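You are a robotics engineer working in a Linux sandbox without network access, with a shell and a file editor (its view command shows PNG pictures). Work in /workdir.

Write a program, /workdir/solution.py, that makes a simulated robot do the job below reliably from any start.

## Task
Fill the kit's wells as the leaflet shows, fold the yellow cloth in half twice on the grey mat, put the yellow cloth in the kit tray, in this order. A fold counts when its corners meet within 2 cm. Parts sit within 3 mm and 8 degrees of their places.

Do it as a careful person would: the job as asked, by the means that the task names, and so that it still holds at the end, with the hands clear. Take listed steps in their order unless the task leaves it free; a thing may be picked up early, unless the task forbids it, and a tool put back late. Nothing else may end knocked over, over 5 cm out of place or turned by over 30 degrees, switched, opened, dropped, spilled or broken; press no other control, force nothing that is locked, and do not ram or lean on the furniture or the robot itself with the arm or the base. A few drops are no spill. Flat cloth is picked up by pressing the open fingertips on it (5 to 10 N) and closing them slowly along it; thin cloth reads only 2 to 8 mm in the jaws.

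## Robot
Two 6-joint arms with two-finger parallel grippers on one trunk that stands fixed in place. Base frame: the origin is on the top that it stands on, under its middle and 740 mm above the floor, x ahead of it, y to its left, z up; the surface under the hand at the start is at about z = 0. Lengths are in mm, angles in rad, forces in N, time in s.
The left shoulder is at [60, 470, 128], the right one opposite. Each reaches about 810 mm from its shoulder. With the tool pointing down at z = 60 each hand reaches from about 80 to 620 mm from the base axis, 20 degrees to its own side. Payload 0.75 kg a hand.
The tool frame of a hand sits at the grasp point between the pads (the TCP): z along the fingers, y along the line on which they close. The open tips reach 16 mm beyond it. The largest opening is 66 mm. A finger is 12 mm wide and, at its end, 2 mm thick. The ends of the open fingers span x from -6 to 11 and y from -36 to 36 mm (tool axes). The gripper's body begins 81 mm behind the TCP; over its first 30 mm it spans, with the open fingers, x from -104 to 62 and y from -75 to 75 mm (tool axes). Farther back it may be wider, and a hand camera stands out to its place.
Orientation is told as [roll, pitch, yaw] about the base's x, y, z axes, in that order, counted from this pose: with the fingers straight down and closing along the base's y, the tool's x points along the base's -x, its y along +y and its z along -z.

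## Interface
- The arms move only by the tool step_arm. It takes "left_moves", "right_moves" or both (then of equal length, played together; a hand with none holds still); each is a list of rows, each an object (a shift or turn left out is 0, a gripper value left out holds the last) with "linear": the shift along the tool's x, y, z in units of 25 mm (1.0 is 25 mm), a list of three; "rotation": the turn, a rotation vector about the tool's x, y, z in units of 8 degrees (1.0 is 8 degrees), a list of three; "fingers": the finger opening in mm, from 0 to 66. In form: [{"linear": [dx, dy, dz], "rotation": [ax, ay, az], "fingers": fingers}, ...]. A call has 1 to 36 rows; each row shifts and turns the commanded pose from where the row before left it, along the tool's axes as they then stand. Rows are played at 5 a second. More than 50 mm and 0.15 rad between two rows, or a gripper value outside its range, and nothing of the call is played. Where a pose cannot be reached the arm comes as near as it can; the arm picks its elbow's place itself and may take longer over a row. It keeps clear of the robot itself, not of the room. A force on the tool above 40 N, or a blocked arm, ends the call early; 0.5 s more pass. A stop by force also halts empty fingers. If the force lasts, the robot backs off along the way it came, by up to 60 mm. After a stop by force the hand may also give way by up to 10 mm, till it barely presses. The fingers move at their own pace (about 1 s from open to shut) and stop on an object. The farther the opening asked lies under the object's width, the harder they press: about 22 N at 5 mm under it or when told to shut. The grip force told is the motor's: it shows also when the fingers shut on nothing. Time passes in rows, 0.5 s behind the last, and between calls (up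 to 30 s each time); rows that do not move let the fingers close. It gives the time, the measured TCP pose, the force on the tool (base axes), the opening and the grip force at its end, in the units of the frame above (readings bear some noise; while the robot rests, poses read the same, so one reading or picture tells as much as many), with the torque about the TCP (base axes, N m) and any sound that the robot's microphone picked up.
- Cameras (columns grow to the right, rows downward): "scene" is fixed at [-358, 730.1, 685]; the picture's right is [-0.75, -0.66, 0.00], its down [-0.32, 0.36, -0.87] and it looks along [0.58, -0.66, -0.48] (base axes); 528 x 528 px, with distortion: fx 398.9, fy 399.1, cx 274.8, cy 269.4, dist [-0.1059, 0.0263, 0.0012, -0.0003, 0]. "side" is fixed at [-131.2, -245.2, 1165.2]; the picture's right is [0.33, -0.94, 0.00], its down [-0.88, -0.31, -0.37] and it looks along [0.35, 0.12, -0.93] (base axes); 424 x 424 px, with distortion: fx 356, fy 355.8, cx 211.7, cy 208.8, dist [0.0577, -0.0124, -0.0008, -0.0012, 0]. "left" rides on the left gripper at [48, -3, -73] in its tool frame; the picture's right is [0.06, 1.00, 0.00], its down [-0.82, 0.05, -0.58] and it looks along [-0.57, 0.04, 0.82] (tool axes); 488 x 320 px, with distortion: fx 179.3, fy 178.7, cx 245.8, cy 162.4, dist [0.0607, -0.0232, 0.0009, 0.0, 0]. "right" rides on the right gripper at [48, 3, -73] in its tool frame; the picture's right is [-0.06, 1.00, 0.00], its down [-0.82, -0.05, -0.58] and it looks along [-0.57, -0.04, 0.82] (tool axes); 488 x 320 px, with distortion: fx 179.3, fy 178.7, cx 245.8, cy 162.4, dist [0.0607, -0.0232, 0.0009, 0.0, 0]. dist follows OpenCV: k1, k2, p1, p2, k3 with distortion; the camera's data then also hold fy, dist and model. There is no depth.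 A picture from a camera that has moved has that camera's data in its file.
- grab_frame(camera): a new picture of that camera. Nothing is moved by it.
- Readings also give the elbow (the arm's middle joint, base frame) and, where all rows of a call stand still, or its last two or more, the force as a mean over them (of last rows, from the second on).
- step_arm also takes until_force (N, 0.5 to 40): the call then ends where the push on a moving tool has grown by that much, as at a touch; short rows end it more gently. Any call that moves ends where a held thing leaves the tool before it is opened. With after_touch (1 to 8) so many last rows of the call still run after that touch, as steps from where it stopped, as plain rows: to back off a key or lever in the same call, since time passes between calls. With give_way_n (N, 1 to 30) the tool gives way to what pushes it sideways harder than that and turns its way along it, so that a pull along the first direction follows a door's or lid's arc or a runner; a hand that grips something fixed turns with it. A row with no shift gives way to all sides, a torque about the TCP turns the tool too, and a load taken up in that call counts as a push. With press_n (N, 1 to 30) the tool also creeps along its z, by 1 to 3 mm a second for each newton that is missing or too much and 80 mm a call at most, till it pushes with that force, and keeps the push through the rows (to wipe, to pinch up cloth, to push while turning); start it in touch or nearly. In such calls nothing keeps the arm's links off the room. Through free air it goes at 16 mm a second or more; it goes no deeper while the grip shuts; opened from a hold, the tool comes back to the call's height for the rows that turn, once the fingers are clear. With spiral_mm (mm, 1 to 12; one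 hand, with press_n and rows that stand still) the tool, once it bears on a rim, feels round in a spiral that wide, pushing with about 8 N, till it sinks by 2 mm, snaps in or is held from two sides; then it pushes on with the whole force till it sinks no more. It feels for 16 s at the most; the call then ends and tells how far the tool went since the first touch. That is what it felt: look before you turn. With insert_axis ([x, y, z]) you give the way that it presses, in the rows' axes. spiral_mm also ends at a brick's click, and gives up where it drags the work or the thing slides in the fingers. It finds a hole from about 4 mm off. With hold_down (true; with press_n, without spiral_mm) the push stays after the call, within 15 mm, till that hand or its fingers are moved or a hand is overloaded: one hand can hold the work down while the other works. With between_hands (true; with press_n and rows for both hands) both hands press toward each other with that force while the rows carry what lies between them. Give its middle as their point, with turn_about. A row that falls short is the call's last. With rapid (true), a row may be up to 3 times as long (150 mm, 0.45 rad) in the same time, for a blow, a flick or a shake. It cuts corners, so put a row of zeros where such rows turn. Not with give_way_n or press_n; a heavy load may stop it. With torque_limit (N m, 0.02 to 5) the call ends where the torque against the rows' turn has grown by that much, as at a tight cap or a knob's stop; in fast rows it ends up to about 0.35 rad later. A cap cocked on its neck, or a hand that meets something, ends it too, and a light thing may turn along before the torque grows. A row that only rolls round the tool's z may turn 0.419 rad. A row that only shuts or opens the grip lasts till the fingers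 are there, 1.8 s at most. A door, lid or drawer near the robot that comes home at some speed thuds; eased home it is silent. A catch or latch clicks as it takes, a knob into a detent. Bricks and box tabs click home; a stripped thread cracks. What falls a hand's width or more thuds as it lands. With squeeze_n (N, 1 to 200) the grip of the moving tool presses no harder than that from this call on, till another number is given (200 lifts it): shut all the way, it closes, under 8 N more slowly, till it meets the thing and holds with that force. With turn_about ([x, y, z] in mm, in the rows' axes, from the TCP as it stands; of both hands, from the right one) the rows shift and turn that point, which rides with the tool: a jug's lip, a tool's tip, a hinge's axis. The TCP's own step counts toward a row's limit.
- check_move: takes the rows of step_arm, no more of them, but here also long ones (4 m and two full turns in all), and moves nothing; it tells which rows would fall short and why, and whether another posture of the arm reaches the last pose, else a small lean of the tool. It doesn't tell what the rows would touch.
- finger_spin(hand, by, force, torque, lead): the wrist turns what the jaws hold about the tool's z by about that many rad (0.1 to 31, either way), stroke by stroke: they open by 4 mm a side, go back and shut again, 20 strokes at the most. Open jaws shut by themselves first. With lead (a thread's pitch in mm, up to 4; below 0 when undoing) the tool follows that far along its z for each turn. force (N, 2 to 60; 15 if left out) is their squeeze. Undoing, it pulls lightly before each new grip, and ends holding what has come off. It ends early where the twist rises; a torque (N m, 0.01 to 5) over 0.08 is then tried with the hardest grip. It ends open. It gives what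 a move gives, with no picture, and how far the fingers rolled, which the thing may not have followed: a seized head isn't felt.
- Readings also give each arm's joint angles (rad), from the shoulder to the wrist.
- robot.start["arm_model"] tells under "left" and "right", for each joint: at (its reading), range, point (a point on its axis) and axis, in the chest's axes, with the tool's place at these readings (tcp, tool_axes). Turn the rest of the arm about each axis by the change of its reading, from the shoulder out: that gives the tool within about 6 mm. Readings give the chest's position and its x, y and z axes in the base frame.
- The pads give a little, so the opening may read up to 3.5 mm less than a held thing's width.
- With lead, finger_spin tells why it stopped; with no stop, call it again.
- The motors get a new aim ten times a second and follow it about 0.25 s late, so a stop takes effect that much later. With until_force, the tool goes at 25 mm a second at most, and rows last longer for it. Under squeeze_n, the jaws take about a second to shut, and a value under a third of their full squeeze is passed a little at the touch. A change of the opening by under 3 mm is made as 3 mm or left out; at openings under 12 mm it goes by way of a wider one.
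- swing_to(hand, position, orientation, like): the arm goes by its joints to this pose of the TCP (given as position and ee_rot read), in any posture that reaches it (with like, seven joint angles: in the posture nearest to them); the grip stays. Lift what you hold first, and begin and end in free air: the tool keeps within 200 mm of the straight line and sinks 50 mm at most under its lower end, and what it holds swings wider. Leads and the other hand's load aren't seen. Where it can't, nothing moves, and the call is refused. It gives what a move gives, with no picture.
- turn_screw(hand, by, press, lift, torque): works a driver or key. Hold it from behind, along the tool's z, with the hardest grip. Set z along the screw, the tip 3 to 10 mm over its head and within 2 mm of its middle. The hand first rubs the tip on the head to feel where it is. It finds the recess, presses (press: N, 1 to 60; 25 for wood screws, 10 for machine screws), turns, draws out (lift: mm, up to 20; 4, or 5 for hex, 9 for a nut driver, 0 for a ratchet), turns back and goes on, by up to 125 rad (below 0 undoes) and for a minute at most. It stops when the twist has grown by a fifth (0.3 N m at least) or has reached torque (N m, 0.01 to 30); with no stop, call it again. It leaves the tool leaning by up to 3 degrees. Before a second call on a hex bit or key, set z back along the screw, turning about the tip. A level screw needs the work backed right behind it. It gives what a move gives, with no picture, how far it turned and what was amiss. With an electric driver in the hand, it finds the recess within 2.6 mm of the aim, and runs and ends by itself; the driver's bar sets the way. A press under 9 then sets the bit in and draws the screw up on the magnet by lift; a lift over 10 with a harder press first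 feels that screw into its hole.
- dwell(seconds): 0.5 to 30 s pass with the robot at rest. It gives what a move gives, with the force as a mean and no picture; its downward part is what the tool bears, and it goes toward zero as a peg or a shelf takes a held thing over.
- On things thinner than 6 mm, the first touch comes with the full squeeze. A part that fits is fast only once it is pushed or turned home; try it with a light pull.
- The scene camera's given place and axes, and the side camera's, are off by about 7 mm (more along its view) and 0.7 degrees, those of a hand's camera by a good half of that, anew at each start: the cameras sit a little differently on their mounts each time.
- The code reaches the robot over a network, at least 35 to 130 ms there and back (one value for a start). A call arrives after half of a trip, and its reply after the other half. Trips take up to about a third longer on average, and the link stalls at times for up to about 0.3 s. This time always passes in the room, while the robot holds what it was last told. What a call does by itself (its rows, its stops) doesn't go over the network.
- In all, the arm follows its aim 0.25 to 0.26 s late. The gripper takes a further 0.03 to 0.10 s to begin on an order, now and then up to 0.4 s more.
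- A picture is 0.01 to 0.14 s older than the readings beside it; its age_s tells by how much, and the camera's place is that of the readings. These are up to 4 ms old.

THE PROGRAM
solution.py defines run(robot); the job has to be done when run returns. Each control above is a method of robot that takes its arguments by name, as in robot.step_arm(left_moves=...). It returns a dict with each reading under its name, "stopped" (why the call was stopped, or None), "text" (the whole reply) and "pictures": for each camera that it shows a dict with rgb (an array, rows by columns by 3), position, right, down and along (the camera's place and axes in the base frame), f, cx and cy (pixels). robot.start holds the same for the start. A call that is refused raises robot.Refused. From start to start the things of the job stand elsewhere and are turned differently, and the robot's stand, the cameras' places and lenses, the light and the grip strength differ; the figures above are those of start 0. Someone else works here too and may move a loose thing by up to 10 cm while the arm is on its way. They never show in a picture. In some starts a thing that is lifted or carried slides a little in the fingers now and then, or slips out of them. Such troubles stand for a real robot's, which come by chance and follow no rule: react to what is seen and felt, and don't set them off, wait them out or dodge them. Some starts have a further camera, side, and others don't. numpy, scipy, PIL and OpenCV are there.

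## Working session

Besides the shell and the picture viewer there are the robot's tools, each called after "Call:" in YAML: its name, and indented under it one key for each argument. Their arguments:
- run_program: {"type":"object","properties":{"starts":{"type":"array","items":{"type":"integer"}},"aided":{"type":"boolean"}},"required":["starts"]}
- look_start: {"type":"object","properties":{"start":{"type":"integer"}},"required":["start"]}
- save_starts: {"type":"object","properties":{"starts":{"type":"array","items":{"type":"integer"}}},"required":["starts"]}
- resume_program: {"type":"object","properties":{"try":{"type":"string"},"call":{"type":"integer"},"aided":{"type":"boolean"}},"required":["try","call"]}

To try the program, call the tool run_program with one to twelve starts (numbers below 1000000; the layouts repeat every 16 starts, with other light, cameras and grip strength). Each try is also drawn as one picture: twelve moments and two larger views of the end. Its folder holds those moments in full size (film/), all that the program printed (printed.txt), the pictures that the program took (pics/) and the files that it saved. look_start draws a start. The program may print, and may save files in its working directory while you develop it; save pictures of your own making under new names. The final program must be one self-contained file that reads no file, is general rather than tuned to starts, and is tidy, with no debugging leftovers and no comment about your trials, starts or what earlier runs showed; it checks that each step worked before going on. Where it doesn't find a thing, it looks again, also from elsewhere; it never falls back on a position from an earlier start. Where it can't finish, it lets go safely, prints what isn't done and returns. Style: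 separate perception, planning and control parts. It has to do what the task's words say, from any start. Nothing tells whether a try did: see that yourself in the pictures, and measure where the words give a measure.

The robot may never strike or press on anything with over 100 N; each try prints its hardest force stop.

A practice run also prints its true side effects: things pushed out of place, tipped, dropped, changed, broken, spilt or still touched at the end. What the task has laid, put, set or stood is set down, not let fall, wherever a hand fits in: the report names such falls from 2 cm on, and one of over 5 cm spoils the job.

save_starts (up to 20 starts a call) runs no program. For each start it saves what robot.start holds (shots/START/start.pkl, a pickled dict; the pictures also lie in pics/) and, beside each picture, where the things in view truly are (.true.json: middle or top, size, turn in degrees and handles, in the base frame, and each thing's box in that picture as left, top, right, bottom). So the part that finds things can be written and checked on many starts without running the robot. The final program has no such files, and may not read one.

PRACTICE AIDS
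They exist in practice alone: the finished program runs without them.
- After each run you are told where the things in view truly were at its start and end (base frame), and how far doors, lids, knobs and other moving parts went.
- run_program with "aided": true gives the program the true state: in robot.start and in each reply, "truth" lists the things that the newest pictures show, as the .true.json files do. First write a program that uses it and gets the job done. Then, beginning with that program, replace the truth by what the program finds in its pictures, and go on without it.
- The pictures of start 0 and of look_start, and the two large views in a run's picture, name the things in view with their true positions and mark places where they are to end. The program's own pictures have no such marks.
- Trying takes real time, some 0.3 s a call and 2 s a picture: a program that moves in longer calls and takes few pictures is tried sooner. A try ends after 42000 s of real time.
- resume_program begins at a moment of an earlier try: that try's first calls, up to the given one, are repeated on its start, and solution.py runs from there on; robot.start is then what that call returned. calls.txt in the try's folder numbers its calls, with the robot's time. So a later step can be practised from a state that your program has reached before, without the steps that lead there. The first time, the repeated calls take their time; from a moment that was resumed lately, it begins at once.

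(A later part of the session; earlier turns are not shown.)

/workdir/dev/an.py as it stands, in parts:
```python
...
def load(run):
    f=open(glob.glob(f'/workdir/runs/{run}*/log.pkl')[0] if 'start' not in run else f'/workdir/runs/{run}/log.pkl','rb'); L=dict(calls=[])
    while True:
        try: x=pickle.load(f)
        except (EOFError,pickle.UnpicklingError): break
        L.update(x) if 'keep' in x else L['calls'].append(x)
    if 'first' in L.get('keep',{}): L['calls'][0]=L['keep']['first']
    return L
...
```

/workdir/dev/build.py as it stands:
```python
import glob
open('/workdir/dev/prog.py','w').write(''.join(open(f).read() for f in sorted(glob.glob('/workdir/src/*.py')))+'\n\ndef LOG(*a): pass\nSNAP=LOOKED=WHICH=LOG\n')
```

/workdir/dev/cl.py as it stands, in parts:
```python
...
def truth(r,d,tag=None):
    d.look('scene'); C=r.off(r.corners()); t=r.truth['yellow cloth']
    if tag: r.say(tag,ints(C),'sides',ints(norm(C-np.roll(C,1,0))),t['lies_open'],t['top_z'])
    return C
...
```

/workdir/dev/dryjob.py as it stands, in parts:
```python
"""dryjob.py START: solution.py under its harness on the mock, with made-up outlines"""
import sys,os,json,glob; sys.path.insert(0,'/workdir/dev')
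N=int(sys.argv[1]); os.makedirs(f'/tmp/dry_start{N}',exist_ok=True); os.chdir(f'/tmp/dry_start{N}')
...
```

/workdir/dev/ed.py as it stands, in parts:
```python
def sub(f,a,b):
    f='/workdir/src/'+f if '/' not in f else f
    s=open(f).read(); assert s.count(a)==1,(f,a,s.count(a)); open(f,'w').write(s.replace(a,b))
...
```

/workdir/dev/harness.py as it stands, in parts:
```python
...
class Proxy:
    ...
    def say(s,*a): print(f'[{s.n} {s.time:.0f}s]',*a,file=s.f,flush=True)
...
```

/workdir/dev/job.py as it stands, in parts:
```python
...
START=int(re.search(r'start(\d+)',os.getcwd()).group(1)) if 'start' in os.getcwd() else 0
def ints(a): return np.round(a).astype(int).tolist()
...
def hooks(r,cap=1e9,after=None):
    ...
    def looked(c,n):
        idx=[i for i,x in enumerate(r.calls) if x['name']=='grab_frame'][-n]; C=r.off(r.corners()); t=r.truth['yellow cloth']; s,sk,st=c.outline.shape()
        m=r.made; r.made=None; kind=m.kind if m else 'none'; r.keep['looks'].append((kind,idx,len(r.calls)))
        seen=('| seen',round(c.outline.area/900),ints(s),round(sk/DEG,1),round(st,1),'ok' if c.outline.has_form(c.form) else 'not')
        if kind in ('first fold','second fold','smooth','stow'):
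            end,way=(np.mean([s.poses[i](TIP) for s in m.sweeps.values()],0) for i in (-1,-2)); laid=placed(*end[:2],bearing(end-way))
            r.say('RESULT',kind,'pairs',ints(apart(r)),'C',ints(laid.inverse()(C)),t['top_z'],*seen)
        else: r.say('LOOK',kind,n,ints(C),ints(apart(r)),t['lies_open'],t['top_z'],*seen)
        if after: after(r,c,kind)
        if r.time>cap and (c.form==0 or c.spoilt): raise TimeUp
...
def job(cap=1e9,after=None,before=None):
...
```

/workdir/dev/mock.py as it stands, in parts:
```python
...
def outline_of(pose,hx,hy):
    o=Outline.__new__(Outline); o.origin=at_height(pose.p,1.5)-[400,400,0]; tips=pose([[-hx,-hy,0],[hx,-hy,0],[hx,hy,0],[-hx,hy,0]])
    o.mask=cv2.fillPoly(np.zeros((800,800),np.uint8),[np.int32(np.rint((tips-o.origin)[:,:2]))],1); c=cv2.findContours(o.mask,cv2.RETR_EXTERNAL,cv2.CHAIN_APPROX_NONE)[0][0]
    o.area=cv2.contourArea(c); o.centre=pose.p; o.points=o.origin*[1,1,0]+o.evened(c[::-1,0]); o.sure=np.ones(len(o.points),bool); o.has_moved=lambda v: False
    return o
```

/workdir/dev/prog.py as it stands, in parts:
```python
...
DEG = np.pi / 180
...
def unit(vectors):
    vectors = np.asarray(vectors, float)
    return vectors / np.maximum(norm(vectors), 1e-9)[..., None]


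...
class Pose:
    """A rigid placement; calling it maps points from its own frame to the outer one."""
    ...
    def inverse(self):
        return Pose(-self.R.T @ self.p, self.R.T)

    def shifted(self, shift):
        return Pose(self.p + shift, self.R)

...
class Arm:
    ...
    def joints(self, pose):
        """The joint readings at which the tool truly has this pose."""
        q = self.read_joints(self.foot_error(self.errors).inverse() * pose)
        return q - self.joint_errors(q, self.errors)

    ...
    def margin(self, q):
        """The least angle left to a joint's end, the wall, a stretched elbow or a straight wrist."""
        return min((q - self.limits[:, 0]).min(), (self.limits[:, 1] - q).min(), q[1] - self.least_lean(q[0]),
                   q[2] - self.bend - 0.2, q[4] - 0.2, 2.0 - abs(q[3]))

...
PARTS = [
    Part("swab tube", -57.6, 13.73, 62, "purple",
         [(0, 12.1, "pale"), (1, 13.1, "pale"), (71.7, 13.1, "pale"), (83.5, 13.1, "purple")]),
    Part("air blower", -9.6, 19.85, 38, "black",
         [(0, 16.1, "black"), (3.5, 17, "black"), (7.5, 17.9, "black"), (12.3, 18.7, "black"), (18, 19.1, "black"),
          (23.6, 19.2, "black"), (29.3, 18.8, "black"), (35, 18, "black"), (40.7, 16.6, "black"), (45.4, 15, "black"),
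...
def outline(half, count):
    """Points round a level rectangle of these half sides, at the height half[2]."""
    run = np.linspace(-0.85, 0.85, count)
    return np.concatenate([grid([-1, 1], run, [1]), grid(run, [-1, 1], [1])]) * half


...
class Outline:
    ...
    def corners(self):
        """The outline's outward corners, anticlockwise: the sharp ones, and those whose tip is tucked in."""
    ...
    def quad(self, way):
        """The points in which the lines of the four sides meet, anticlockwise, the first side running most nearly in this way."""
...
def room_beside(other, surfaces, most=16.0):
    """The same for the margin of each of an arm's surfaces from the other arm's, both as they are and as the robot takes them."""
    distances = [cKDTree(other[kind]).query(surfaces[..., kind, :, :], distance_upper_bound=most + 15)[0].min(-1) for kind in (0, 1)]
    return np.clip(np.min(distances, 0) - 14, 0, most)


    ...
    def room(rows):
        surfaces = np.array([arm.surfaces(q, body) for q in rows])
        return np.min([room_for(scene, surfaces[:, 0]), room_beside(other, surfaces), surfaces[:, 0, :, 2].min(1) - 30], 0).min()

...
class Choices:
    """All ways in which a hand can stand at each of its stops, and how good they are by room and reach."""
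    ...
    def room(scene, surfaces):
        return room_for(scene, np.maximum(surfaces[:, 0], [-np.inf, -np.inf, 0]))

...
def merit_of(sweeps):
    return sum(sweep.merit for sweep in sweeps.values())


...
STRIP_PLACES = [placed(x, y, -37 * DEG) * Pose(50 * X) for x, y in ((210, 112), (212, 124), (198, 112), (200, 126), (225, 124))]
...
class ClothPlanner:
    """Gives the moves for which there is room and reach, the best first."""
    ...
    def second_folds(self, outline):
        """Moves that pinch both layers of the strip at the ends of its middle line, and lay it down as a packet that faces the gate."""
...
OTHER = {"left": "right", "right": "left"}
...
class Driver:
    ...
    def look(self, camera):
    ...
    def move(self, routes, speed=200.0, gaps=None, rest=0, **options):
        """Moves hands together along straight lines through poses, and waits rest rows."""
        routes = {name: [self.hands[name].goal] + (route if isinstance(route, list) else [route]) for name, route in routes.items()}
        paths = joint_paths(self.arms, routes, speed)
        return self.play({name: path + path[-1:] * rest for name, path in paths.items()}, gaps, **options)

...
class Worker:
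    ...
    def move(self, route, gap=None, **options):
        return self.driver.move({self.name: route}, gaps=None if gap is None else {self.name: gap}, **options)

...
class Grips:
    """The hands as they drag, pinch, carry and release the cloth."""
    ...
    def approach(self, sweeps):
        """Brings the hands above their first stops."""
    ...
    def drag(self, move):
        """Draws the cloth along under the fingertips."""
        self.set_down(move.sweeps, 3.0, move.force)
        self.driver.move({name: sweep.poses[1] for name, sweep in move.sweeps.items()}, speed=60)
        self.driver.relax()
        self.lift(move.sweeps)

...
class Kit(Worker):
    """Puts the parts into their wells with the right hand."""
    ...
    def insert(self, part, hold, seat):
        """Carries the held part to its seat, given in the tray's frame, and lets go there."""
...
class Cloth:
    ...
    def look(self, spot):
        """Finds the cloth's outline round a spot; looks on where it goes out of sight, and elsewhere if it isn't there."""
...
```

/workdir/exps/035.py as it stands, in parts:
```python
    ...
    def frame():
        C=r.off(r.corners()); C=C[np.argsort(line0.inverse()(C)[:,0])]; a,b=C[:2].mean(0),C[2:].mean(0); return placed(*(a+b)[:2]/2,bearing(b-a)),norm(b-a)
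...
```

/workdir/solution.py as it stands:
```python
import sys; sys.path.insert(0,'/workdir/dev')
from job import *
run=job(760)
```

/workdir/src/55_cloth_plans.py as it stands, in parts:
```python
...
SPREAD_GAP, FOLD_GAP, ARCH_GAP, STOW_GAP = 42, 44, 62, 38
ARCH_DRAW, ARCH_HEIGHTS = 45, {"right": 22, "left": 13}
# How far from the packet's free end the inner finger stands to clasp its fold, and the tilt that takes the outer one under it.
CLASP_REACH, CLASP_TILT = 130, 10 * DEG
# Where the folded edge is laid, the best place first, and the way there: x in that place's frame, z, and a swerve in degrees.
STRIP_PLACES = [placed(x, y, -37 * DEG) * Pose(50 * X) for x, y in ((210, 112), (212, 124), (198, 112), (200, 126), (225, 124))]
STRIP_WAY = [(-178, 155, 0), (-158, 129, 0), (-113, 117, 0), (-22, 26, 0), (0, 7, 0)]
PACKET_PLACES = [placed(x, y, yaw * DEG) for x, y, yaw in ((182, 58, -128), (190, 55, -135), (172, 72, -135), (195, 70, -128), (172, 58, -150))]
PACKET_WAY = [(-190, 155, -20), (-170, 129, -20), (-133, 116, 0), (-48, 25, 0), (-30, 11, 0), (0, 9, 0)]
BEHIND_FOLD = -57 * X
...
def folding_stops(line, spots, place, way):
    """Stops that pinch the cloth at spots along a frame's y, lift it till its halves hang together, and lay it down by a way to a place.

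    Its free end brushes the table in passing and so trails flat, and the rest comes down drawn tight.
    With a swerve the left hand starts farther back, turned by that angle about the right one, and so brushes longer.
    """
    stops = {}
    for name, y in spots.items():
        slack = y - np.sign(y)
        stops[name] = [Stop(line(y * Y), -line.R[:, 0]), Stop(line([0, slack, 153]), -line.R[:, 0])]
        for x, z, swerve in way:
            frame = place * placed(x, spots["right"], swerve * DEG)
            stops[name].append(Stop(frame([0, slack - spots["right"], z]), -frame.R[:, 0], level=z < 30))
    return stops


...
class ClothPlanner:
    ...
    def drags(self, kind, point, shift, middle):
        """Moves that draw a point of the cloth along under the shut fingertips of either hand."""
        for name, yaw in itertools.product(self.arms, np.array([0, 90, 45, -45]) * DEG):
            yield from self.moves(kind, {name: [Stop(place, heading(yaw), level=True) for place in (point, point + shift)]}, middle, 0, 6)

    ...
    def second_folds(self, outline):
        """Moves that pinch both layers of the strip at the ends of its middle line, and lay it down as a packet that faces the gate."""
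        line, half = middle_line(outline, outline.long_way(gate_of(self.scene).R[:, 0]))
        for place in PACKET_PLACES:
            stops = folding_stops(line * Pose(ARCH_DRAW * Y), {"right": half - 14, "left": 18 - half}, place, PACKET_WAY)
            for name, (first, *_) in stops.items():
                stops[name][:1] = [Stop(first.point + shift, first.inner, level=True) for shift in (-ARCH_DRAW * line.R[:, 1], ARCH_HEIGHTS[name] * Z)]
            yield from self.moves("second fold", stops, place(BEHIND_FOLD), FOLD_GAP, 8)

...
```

```bash
cd /workdir; cat dev/ed.py
cat > /tmp/e.py <<'E'
import sys; sys.path.insert(0,'/workdir/dev')
from ed import *
f='55_cloth_plans.py'
sub(f,'''# Where the folded edge is laid, the best place first, and the way there: x in that place's frame, z, and a swerve in degrees.''','''# Where the folded edge is laid, the best place first, and the way there: x in that place's frame, z, and a swerve and a tilt in degrees.''')
sub(f,'STRIP_WAY = [(-178, 155, 0), (-158, 129, 0), (-113, 117, 0), (-22, 26, 0), (0, 7, 0)]','STRIP_WAY = [(-178, 155, 0, 0), (-158, 129, 0, 0), (-113, 117, 0, 0), (-22, 26, 0, 0), (0, 7, 0, 0)]')
sub(f,'PACKET_WAY = [(-190, 155, -20), (-170, 129, -20), (-133, 116, 0), (-48, 25, 0), (-30, 11, 0), (0, 9, 0)]','PACKET_WAY = [(-190, 155, -20, 0), (-170, 129, -20, 0), (-133, 116, 0, 0), (-48, 25, 0, 38), (-26, 11, 0, 38), (0, 9, 0, 18)]')
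sub(f,'for x, z, swerve in way:','for x, z, swerve, tilt in way:')
sub(f,'-frame.R[:, 0], level=z < 30))','-frame.R[:, 0], level=z < 30, tilt=tilt * DEG))')
sub(f,'ARCH_DRAW, ARCH_HEIGHTS = 45, {"right": 22, "left": 13}','ARCH_DRAW, ARCH_HEIGHTS, ARCH_INSETS = 45, {"right": 22, "left": 13}, {"right": 14, "left": 18}')
sub(f,'{"right": half - 14, "left": 18 - half}, place, PACKET_WAY','{"right": half - ARCH_INSETS["right"], "left": ARCH_INSETS["left"] - half}, place, PACKET_WAY')
E
python3 /tmp/e.py; python3 dev/build.py
cat > dev/bench.py <<'E'
"""helpers for second-fold benches"""
from job import *
def near_parts_only():
    put0=P.Kit.put_in
    def put_in(k,part):
        x,y,_=k.scene.parts[part].p
        if y>-175 and x<440: put0(k,part)
    P.Kit.put_in=put_in
def stack(r,tag):
    """the corners from the bottom up as they lay at the landing, in the place's frame"""
    C=PACKET_PLACES[0].inverse()(r.off(r.corners()))[r.order]
    r.say('STACK',tag,round(pdist(C).max(),1),np.round(C[[0,2,3]]-C[1],0).astype(int).tolist(),ints(C[1]),r.truth['yellow cloth']['top_z'])
def note_order(r):
    C=PACKET_PLACES[0].inverse()(r.off(r.corners())); r.order=np.lexsort((-C[:,2],C[:,0]<C[:,0].mean()))[[0,1,3,2]]
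E
cat > exps/043.py <<'E'
import sys; sys.path.insert(0,'/workdir/dev')
from bench import *
def before(r):
    near_parts_only()
    P.ARCH_INSETS=({"right":8,"left":18},{"right":21,"left":12})[START%2]
    P.PACKET_WAY[-1]=(0,9,0,(18,0)[START//2%2]); r.say('VARIANT',P.ARCH_INSETS,P.PACKET_WAY[-1])
    carry0,pinch0=P.Grips.carry,P.Grips.pinch_in_turn
    def pinch(g,sw,f): note_order(r); pinch0(g,sw,f)
    def carry(g,sw,stops):
        if r.move.kind=='second fold' and stops.stop is None:
            carry0(g,sw,slice(stops.start,-1)); stack(r,'tilted'); carry0(g,sw,slice(-1,None)); stack(r,'landed')
        else: carry0(g,sw,stops)
    P.Grips.carry,P.Grips.pinch_in_turn=carry,pinch
def after(r,c,kind):
    if kind!='second fold': return
    stack(r,'left'); way=PACKET_PLACES[0].R[:,0]; tips=c.outline.quad(way)
    back,front=(tips[0]+tips[3])/2,(tips[1]+tips[2])/2; way=unit(front-back); at=0
    for k,d in enumerate((40,-125,125,-125,125)):
        point=(front-(25,40)[START//4%2]*way if d>0 else back+25*way)+at*way
        m=next(iter(c.planner.drags('shift',point,d*way,point)),None)
        if m is None: r.say('no drag',d); continue
        c.grips.approach(m.sweeps) if k==0 or set(m.sweeps)!=used else r.d.move({n:s.poses[0].shifted(60*Z) for n,s in m.sweeps.items()})
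        c.grips.drag(m); used=set(m.sweeps); at+=d; stack(r,f'drag {d} {min(used)}')
    c.look(c.outline.centre)
    raise TimeUp
run=job(430,after,before)
E
cp exps/043.py solution.py; python3 dev/dryjob.py 187 | tail -22;  python3 dev/dryjob.py 188 | tail -18
```

```text
def sub(f,a,b):
    f='/workdir/src/'+f if '/' not in f else f
    s=open(f).read(); assert s.count(a)==1,(f,a,s.count(a)); open(f,'w').write(s.replace(a,b))
def block(f,start,end,new):
    f='/workdir/src/'+f if '/' not in f else f
    s=open(f).read(); a=s.index(start); b=s.index(end,a+1) if end else len(s); open(f,'w').write(s[:a]+new+s[b:])
[0 0s] VARIANT {'right': 21, 'left': 12} (0, 9, 0, 0)
[9 8s] LOOK none 4 [[143, 136, 5], [208, 82, 1], [188, 31, 9], [273, 187, 1]] [56, 85, 115, 123, 140, 178] 0.26 63.0 | seen 22 [140, 140, 140, 140] 0.0 0.3 not
[9 8s] MOVE pull -4 {'left': (array([231.2, 151.2,   0.1]), array([   0.,    0., -100.]), array([   0.,    0., -100.]))}
[25 28s] LOOK pull 4 [[143, 136, 5], [208, 82, 1], [188, 31, 9], [273, 187, 1]] [56, 85, 115, 123, 140, 178] 0.26 63.0 | seen 97 [296, 296, 296, 296] 0.0 0.4 ok
[25 28s] MOVE first fold -55 {'right': (array([262.6,  22.6,   0.1]), array([   0.,    0., -100.]), array([   0.,    0., -100.])), 'left': (array([187.4, 267.4,   0.1]),
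[55 75s] RESULT first fold pairs [56, 85, 115, 123, 140, 178] C [[-118, -21, 5], [-34, -25, 1], [-19, -78, 9], [-44, 98, 1]] 63.0 | seen 49 [148, 148, 296, 296] 0.2 0.5 o
[55 75s] MOVE second fold -152 {'right': (array([249. ,  82.6,   1.3]), array([-19.,  15., -97.]), array([   0.,    0., -100.])), 'left': (array([157.4, 151.7,   1.3]), a
[73 102s] second fold pinch [[21, -105, 5], [25, -20, 1], [78, -5, 9], [-98, -31, 1]] [[-4, -57, 9], [-3, 62, 31]] [5.0, 5.0] 63.0
[75 109s] STACK tilted 178.2 [[56, 100, 4], [-120, 72, -4], [2, 85, -4]] [-38, -79, 5] 63.0
[76 111s] STACK landed 178.2 [[56, 100, 4], [-120, 72, -4], [2, 85, -4]] [-38, -79, 5] 63.0
[90 128s] RESULT second fold pairs [56, 85, 115, 123, 140, 178] C [[-25, -62, 5], [-33, 23, 1], [18, 45, 9], [-153, -5, 1]] 63.0 | seen 24 [144, 144, 148, 148] 0.3 0.5 ok
[90 128s] STACK left 178.2 [[56, 100, 4], [-120, 72, -4], [2, 85, -4]] [-38, -79, 5] 63.0
[97 137s] STACK drag 40 left 178.2 [[56, 100, 4], [-120, 72, -4], [2, 85, -4]] [-38, -79, 5] 63.0
[108 150s] STACK drag -125 left 178.2 [[56, 100, 4], [-120, 72, -4], [2, 85, -4]] [-38, -79, 5] 63.0
[119 163s] STACK drag 125 left 178.2 [[56, 100, 4], [-120, 72, -4], [2, 85, -4]] [-38, -79, 5] 63.0
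[130 176s] STACK drag -125 left 178.2 [[56, 100, 4], [-120, 72, -4], [2, 85, -4]] [-38, -79, 5] 63.0
[141 190s] STACK drag 125 left 178.2 [[56, 100, 4], [-120, 72, -4], [2, 85, -4]] [-38, -79, 5] 63.0
[149 194s] LOOK none 4 [[143, 136, 5], [208, 82, 1], [188, 31, 9], [273, 187, 1]] [56, 85, 115, 123, 140, 178] 0.26 63.0 | seen 24 [144, 144, 148, 148] 0.3 0.5 ok
[149 194s] time up
[149 194s] real 7

[25 28s] LOOK pull 4 [[143, 136, 5], [208, 82, 1], [188, 31, 9], [273, 187, 1]] [56, 85, 115, 123, 140, 178] 0.26 63.0 | seen 97 [296, 296, 296, 296] 0.0 0.4 ok
[25 28s] MOVE first fold -55 {'right': (array([262.6,  22.6,   0.1]), array([   0.,    0., -100.]), array([   0.,    0., -100.])), 'left': (array([187.4, 267.4,   0.1]),
[55 75s] RESULT first fold pairs [56, 85, 115, 123, 140, 178] C [[-118, -21, 5], [-34, -25, 1], [-19, -78, 9], [-44, 98, 1]] 63.0 | seen 49 [148, 148, 296, 296] 0.2 0.5 o
[55 75s] MOVE second fold -153 {'right': (array([259.4,  74.7,   0.7]), array([-10.,   7., -99.]), array([ 22.,  22., -95.])), 'left': (array([162.2, 148.1,   1.9]), arra
[73 102s] second fold pinch [[21, -114, 5], [25, -30, 1], [78, -15, 9], [-98, -40, 1]] [[-4, -60, 8], [-3, 66, 31]] [5.0, 5.0] 63.0
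[75 110s] STACK tilted 178.2 [[56, 100, 4], [-120, 72, -4], [2, 85, -4]] [-38, -79, 5] 63.0
[76 111s] STACK landed 178.2 [[56, 100, 4], [-120, 72, -4], [2, 85, -4]] [-38, -79, 5] 63.0
[90 128s] RESULT second fold pairs [56, 85, 115, 123, 140, 178] C [[-25, -71, 5], [-33, 13, 1], [18, 35, 9], [-153, -14, 1]] 63.0 | seen 24 [144, 144, 148, 148] 0.3 0.5 o
[90 128s] STACK left 178.2 [[56, 100, 4], [-120, 72, -4], [2, 85, -4]] [-38, -79, 5] 63.0
[97 137s] STACK drag 40 left 178.2 [[56, 100, 4], [-120, 72, -4], [2, 85, -4]] [-38, -79, 5] 63.0
[108 150s] STACK drag -125 left 178.2 [[56, 100, 4], [-120, 72, -4], [2, 85, -4]] [-38, -79, 5] 63.0
[119 163s] STACK drag 125 left 178.2 [[56, 100, 4], [-120, 72, -4], [2, 85, -4]] [-38, -79, 5] 63.0
[130 176s] STACK drag -125 left 178.2 [[56, 100, 4], [-120, 72, -4], [2, 85, -4]] [-38, -79, 5] 63.0
[141 189s] STACK drag 125 left 178.2 [[56, 100, 4], [-120, 72, -4], [2, 85, -4]] [-38, -79, 5] 63.0
[149 193s] LOOK none 4 [[143, 136, 5], [208, 82, 1], [188, 31, 9], [273, 187, 1]] [56, 85, 115, 123, 140, 178] 0.26 63.0 | seen 24 [144, 144, 148, 148] 0.3 0.5 ok
[149 193s] time up
[149 193s] real 7
```

```bash
cd /workdir; cat > /tmp/f2plan.py <<'E'
import sys; sys.path.insert(0,'/workdir/dev')
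from mock import *
np.set_printoptions(precision=0,suppress=True,linewidth=200)
S=pickle.load(open('/workdir/dev/scenes.pkl','rb'))
arms,sc=S[2]; sc.parts={p:sc.tray*p.well for p in PARTS}
strip=outline_of(STRIP_PLACES[0]*Pose(-54*X),74,148); pl=PACKET_PLACES[0]
def show(tilts,ins):
    P.PACKET_WAY[3:]=[(-48,25,0,tilts[0]),(-26,11,0,tilts[1]),(0,9,0,tilts[2])]; P.ARCH_INSETS=ins
    m=next(ClothPlanner(arms,sc).second_folds(strip)); print(tilts,ins,round(merit_of(m.sweeps)),pl.inverse()(m.middle))
    for n,s in m.sweeps.items():
        o=m.sweeps[OTHER[n]]
        print(' ',n,s.side,[(int(np.degrees(np.arcsin(p.R[:,2]@pl.R[:,1]))),int(np.degrees(np.arcsin(p.R[:,2]@pl.R[:,0]))),int(Choices.room(sc,su[None])[0]),int(room_beside(ou,su[None])[0]),round(arms[n].margin(arms[n].joints(p)),2)) for p,su,ou in zip(s.poses,s.surfaces,o.surfaces)], 'x', np.round(s.poses[0].R[:,0]@pl.R[:,1]))
for t in ((0,0,0),(38,38,18),(30,30,15),(38,38,0)):
    show(t,{"right":14,"left":18})
E
python3 /tmp/f2plan.py
```

```text
(0, 0, 0) {'right': 14, 'left': 18} -95 [-57.   0.   0.]
  right 1 [(-6, 0, 16, 16, np.float64(0.3)), (-6, 0, 16, 16, np.float64(0.37)), (-13, -17, 16, 16, np.float64(0.73)), (-2, -42, 16, 16, np.float64(0.3)), (-2, -42, 16, 16, np.float64(0.52)), (-13, -18, 16, 16, np.float64(0.12)), (-14, 0, 16, 16, np.float64(0.43)), (-14, 0, 16, 16, np.float64(0.5)), (-14, 0, 16, 16, np.float64(0.59))] x -1.0
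  left -1 [(20, 0, 16, 16, np.float64(0.36)), (20, 0, 16, 16, np.float64(0.4)), (20, 0, 16, 16, np.float64(0.68)), (27, -29, 16, 16, np.float64(0.56)), (27, -29, 16, 16, np.float64(0.7)), (14, 0, 16, 16, np.float64(0.4)), (14, 0, 16, 16, np.float64(0.54)), (14, 0, 16, 16, np.float64(0.52)), (14, 0, 11, 16, np.float64(0.55))] x 1.0
(38, 38, 18) {'right': 14, 'left': 18} -161 [-61. -10.   0.]
  right 1 [(-6, 0, 16, 16, np.float64(0.3)), (-6, 0, 16, 16, np.float64(0.37)), (-13, -17, 16, 16, np.float64(0.73)), (2, -42, 16, 16, np.float64(0.31)), (2, -42, 16, 16, np.float64(0.45)), (-11, -40, 16, 16, np.float64(0.33)), (-1, -38, 16, 14, np.float64(0.15)), (-1, -38, 2, 14, np.float64(0.1)), (-4, -18, 12, 16, np.float64(0.46))] x -1.0
  left -1 [(20, 0, 16, 16, np.float64(0.36)), (20, 0, 16, 16, np.float64(0.4)), (20, 0, 16, 16, np.float64(0.68)), (31, -25, 16, 16, np.float64(0.41)), (31, -25, 16, 16, np.float64(0.56)), (28, -14, 16, 16, np.float64(0.79)), (26, -34, 16, 14, np.float64(0.88)), (26, -34, 4, 14, np.float64(0.81)), (28, -14, 4, 16, np.float64(0.73))] x 1.0
(30, 30, 15) {'right': 14, 'left': 18} -158 [-57.   0.   0.]
  left -1 [(6, 0, 16, 14, np.float64(0.56)), (6, 0, 16, 16, np.float64(0.54)), (6, 0, 16, 16, np.float64(0.5)), (12, -35, 16, 16, np.float64(0.25)), (12, -35, 16, 16, np.float64(0.35)), (0, -18, 16, 16, np.float64(0.52)), (0, -30, 16, 16, np.float64(0.78)), (0, -30, 14, 16, np.float64(0.74)), (-6, -14, 4, 6, np.float64(0.68))] x 1.0
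  right 1 [(-13, 0, 16, 14, np.float64(0.32)), (-13, 0, 8, 16, np.float64(0.38)), (-26, -17, 16, 16, np.float64(0.75)), (-14, -48, 16, 16, np.float64(0.31)), (-29, -30, 16, 16, np.float64(0.44)), (-26, -18, 16, 16, np.float64(0.32)), (-23, -29, 16, 16, np.float64(0.2)), (-23, -29, 10, 16, np.float64(0.14)), (-26, -14, 7, 6, np.float64(0.47))] x -1.0
(38, 38, 0) {'right': 14, 'left': 18} -155 [-61. -10.   0.]
  right 1 [(-6, 0, 16, 16, np.float64(0.3)), (-6, 0, 16, 16, np.float64(0.37)), (-13, -17, 16, 16, np.float64(0.73)), (2, -42, 16, 16, np.float64(0.31)), (2, -42, 16, 16, np.float64(0.45)), (-11, -40, 16, 16, np.float64(0.33)), (-1, -38, 16, 14, np.float64(0.15)), (4, -37, 12, 4, np.float64(0.24)), (0, 0, 16, 16, np.float64(0.54))] x -1.0
  left -1 [(20, 0, 16, 16, np.float64(0.36)), (20, 0, 16, 16, np.float64(0.4)), (20, 0, 16, 16, np.float64(0.68)), (31, -25, 16, 16, np.float64(0.41)), (31, -25, 16, 16, np.float64(0.56)), (28, -14, 16, 16, np.float64(0.79)), (26, -34, 16, 14, np.float64(0.88)), (26, -34, 4, 4, np.float64(0.81)), (27, 3, 16, 16, np.float64(0.33))] x 1.0
```

```bash
cd /workdir; cat > /tmp/e.py <<'E'
import sys; sys.path.insert(0,'/workdir/dev')
from ed import *
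f='55_cloth_plans.py'
sub(f,'level=z < 30, tilt=tilt * DEG))','level=z < 30, tilt=tilt * DEG * (name == "left")))')
E
python3 /tmp/e.py; python3 dev/build.py; sed -i 's/^for t in .*/for t in ((38,38,18),(35,35,12),(38,38,0)):/; s/round(arms\[n\].margin(arms\[n\].joints(p)),2))/int(100*arms[n].margin(arms[n].joints(p))))/' /tmp/f2plan.py; cat >> /tmp/f2plan.py <<'E'
show((38,38,0),{"right":8,"left":18}); show((38,38,0),{"right":21,"left":12})
E
python3 /tmp/f2plan.py
```

```text
(38, 38, 18) {'right': 14, 'left': 18} -144 [-57.   0.   0.]
  left -1 [(6, 0, 16, 14, 56), (6, 0, 16, 16, 54), (6, 0, 16, 16, 49), (12, -35, 16, 16, 24), (12, -35, 16, 16, 34), (0, -18, 16, 16, 52), (-5, -38, 16, 16, 58), (-5, -38, 11, 16, 56), (-6, -18, 2, 6, 70)] x 1.0
  right 1 [(-13, 0, 16, 14, 32), (-13, 0, 8, 16, 38), (-26, -17, 16, 16, 75), (-14, -48, 16, 16, 30), (-29, -30, 16, 16, 44), (-26, -18, 16, 16, 32), (-28, 0, 16, 16, 44), (-28, 0, 16, 16, 50), (-28, 0, 9, 6, 58)] x -1.0
(35, 35, 12) {'right': 14, 'left': 18} -114 [-57.   0.   0.]
  right 1 [(-6, 0, 16, 16, 29), (-6, 0, 16, 16, 36), (-13, -17, 16, 16, 73), (-2, -42, 16, 16, 29), (-2, -42, 16, 16, 51), (-26, -18, 16, 16, 32), (-28, 0, 16, 16, 44), (-28, 0, 16, 16, 50), (-21, 0, 16, 16, 59)] x -1.0
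  left -1 [(20, 0, 16, 16, 36), (20, 0, 16, 16, 39), (20, 0, 16, 16, 67), (27, -29, 16, 16, 56), (27, -29, 16, 16, 69), (13, -18, 16, 16, 74), (0, -35, 16, 16, 69), (-5, -35, 16, 16, 61), (0, -12, 2, 16, 75)] x 1.0
(38, 38, 0) {'right': 14, 'left': 18} -105 [-57.   0.   0.]
  right 1 [(-6, 0, 16, 16, 29), (-6, 0, 16, 16, 36), (-13, -17, 16, 16, 73), (-2, -42, 16, 16, 29), (-2, -42, 16, 16, 51), (-26, -18, 16, 16, 32), (-21, 0, 16, 16, 43), (-21, 0, 16, 16, 50), (-21, 0, 16, 16, 59)] x -1.0
  left -1 [(20, 0, 16, 16, 36), (20, 0, 16, 16, 39), (20, 0, 16, 16, 67), (27, -29, 16, 16, 56), (27, -29, 16, 16, 69), (0, -18, 16, 16, 52), (-5, -38, 16, 16, 58), (-5, -38, 11, 16, 56), (0, 0, 16, 16, 59)] x 1.0
(38, 38, 0) {'right': 8, 'left': 18} -108 [-57.   0.   0.]
  right 1 [(-6, 0, 16, 16, 30), (-6, 0, 16, 16, 37), (-13, -17, 16, 16, 73), (-2, -42, 16, 16, 31), (-2, -42, 16, 16, 50), (-26, -18, 16, 16, 33), (-21, 0, 16, 16, 44), (-21, 0, 16, 16, 51), (-21, 0, 12, 16, 59)] x -1.0
  left -1 [(20, 0, 16, 16, 36), (20, 0, 16, 16, 39), (20, 0, 16, 16, 67), (27, -29, 16, 16, 55), (27, -29, 16, 16, 68), (0, -18, 16, 16, 52), (-5, -38, 16, 16, 58), (-5, -38, 11, 16, 56), (0, 0, 16, 16, 59)] x 1.0
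(38, 38, 0) {'right': 21, 'left': 12} -109 [-57.   0.   0.]
  left -1 [(6, 0, 16, 13, 55), (6, 0, 16, 16, 55), (6, 0, 16, 16, 50), (12, -35, 16, 16, 25), (12, -35, 16, 16, 35), (0, -18, 16, 16, 53), (-5, -38, 16, 16, 58), (-10, -38, 16, 16, 49), (0, 0, 14, 16, 60)] x 1.0
  right 1 [(-13, 0, 16, 13, 31), (-13, 0, 13, 16, 37), (-26, -17, 16, 16, 74), (-14, -48, 16, 16, 31), (-29, -30, 16, 16, 43), (-26, -18, 16, 16, 31), (-28, 0, 16, 16, 43), (-28, 0, 16, 16, 50), (-28, 0, 15, 16, 58)] x -1.0
```

```bash
cd /workdir; sed -i 's/(-48, 25, 0, 38), (-26, 11, 0, 38), (0, 9, 0, 18)\]/(-48, 25, 0, 38), (-26, 11, 0, 38), (0, 9, 0, 0)]/' src/55_cloth_plans.py; sed -i 's/    P.PACKET_WAY\[-1\]=(0,9,0,(18,0)\[START\/\/2%2\]); r.say/    r.say/; s/(25,40)\[START\/\/4%2\]/(25,42)[START\/\/2%2]/' exps/043.py; python3 dev/build.py; cp exps/043.py solution.py; cat solution.py | head -8; python3 dev/dryjob.py 187 | tail -4
```

```text
import sys; sys.path.insert(0,'/workdir/dev')
from bench import *
def before(r):
    near_parts_only()
    P.ARCH_INSETS=({"right":8,"left":18},{"right":21,"left":12})[START%2]
    r.say('VARIANT',P.ARCH_INSETS,P.PACKET_WAY[-1])
    carry0,pinch0=P.Grips.carry,P.Grips.pinch_in_turn
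    def pinch(g,sw,f): note_order(r); pinch0(g,sw,f)
[149 194s] LOOK none 4 [[143, 136, 5], [208, 82, 1], [188, 31, 9], [273, 187, 1]] [56, 85, 115, 123, 140, 178] 0.26 63.0 | seen 24 [144, 144, 148, 148] 0.3 0.5 ok
[149 194s] time up
[149 194s] real 4
```

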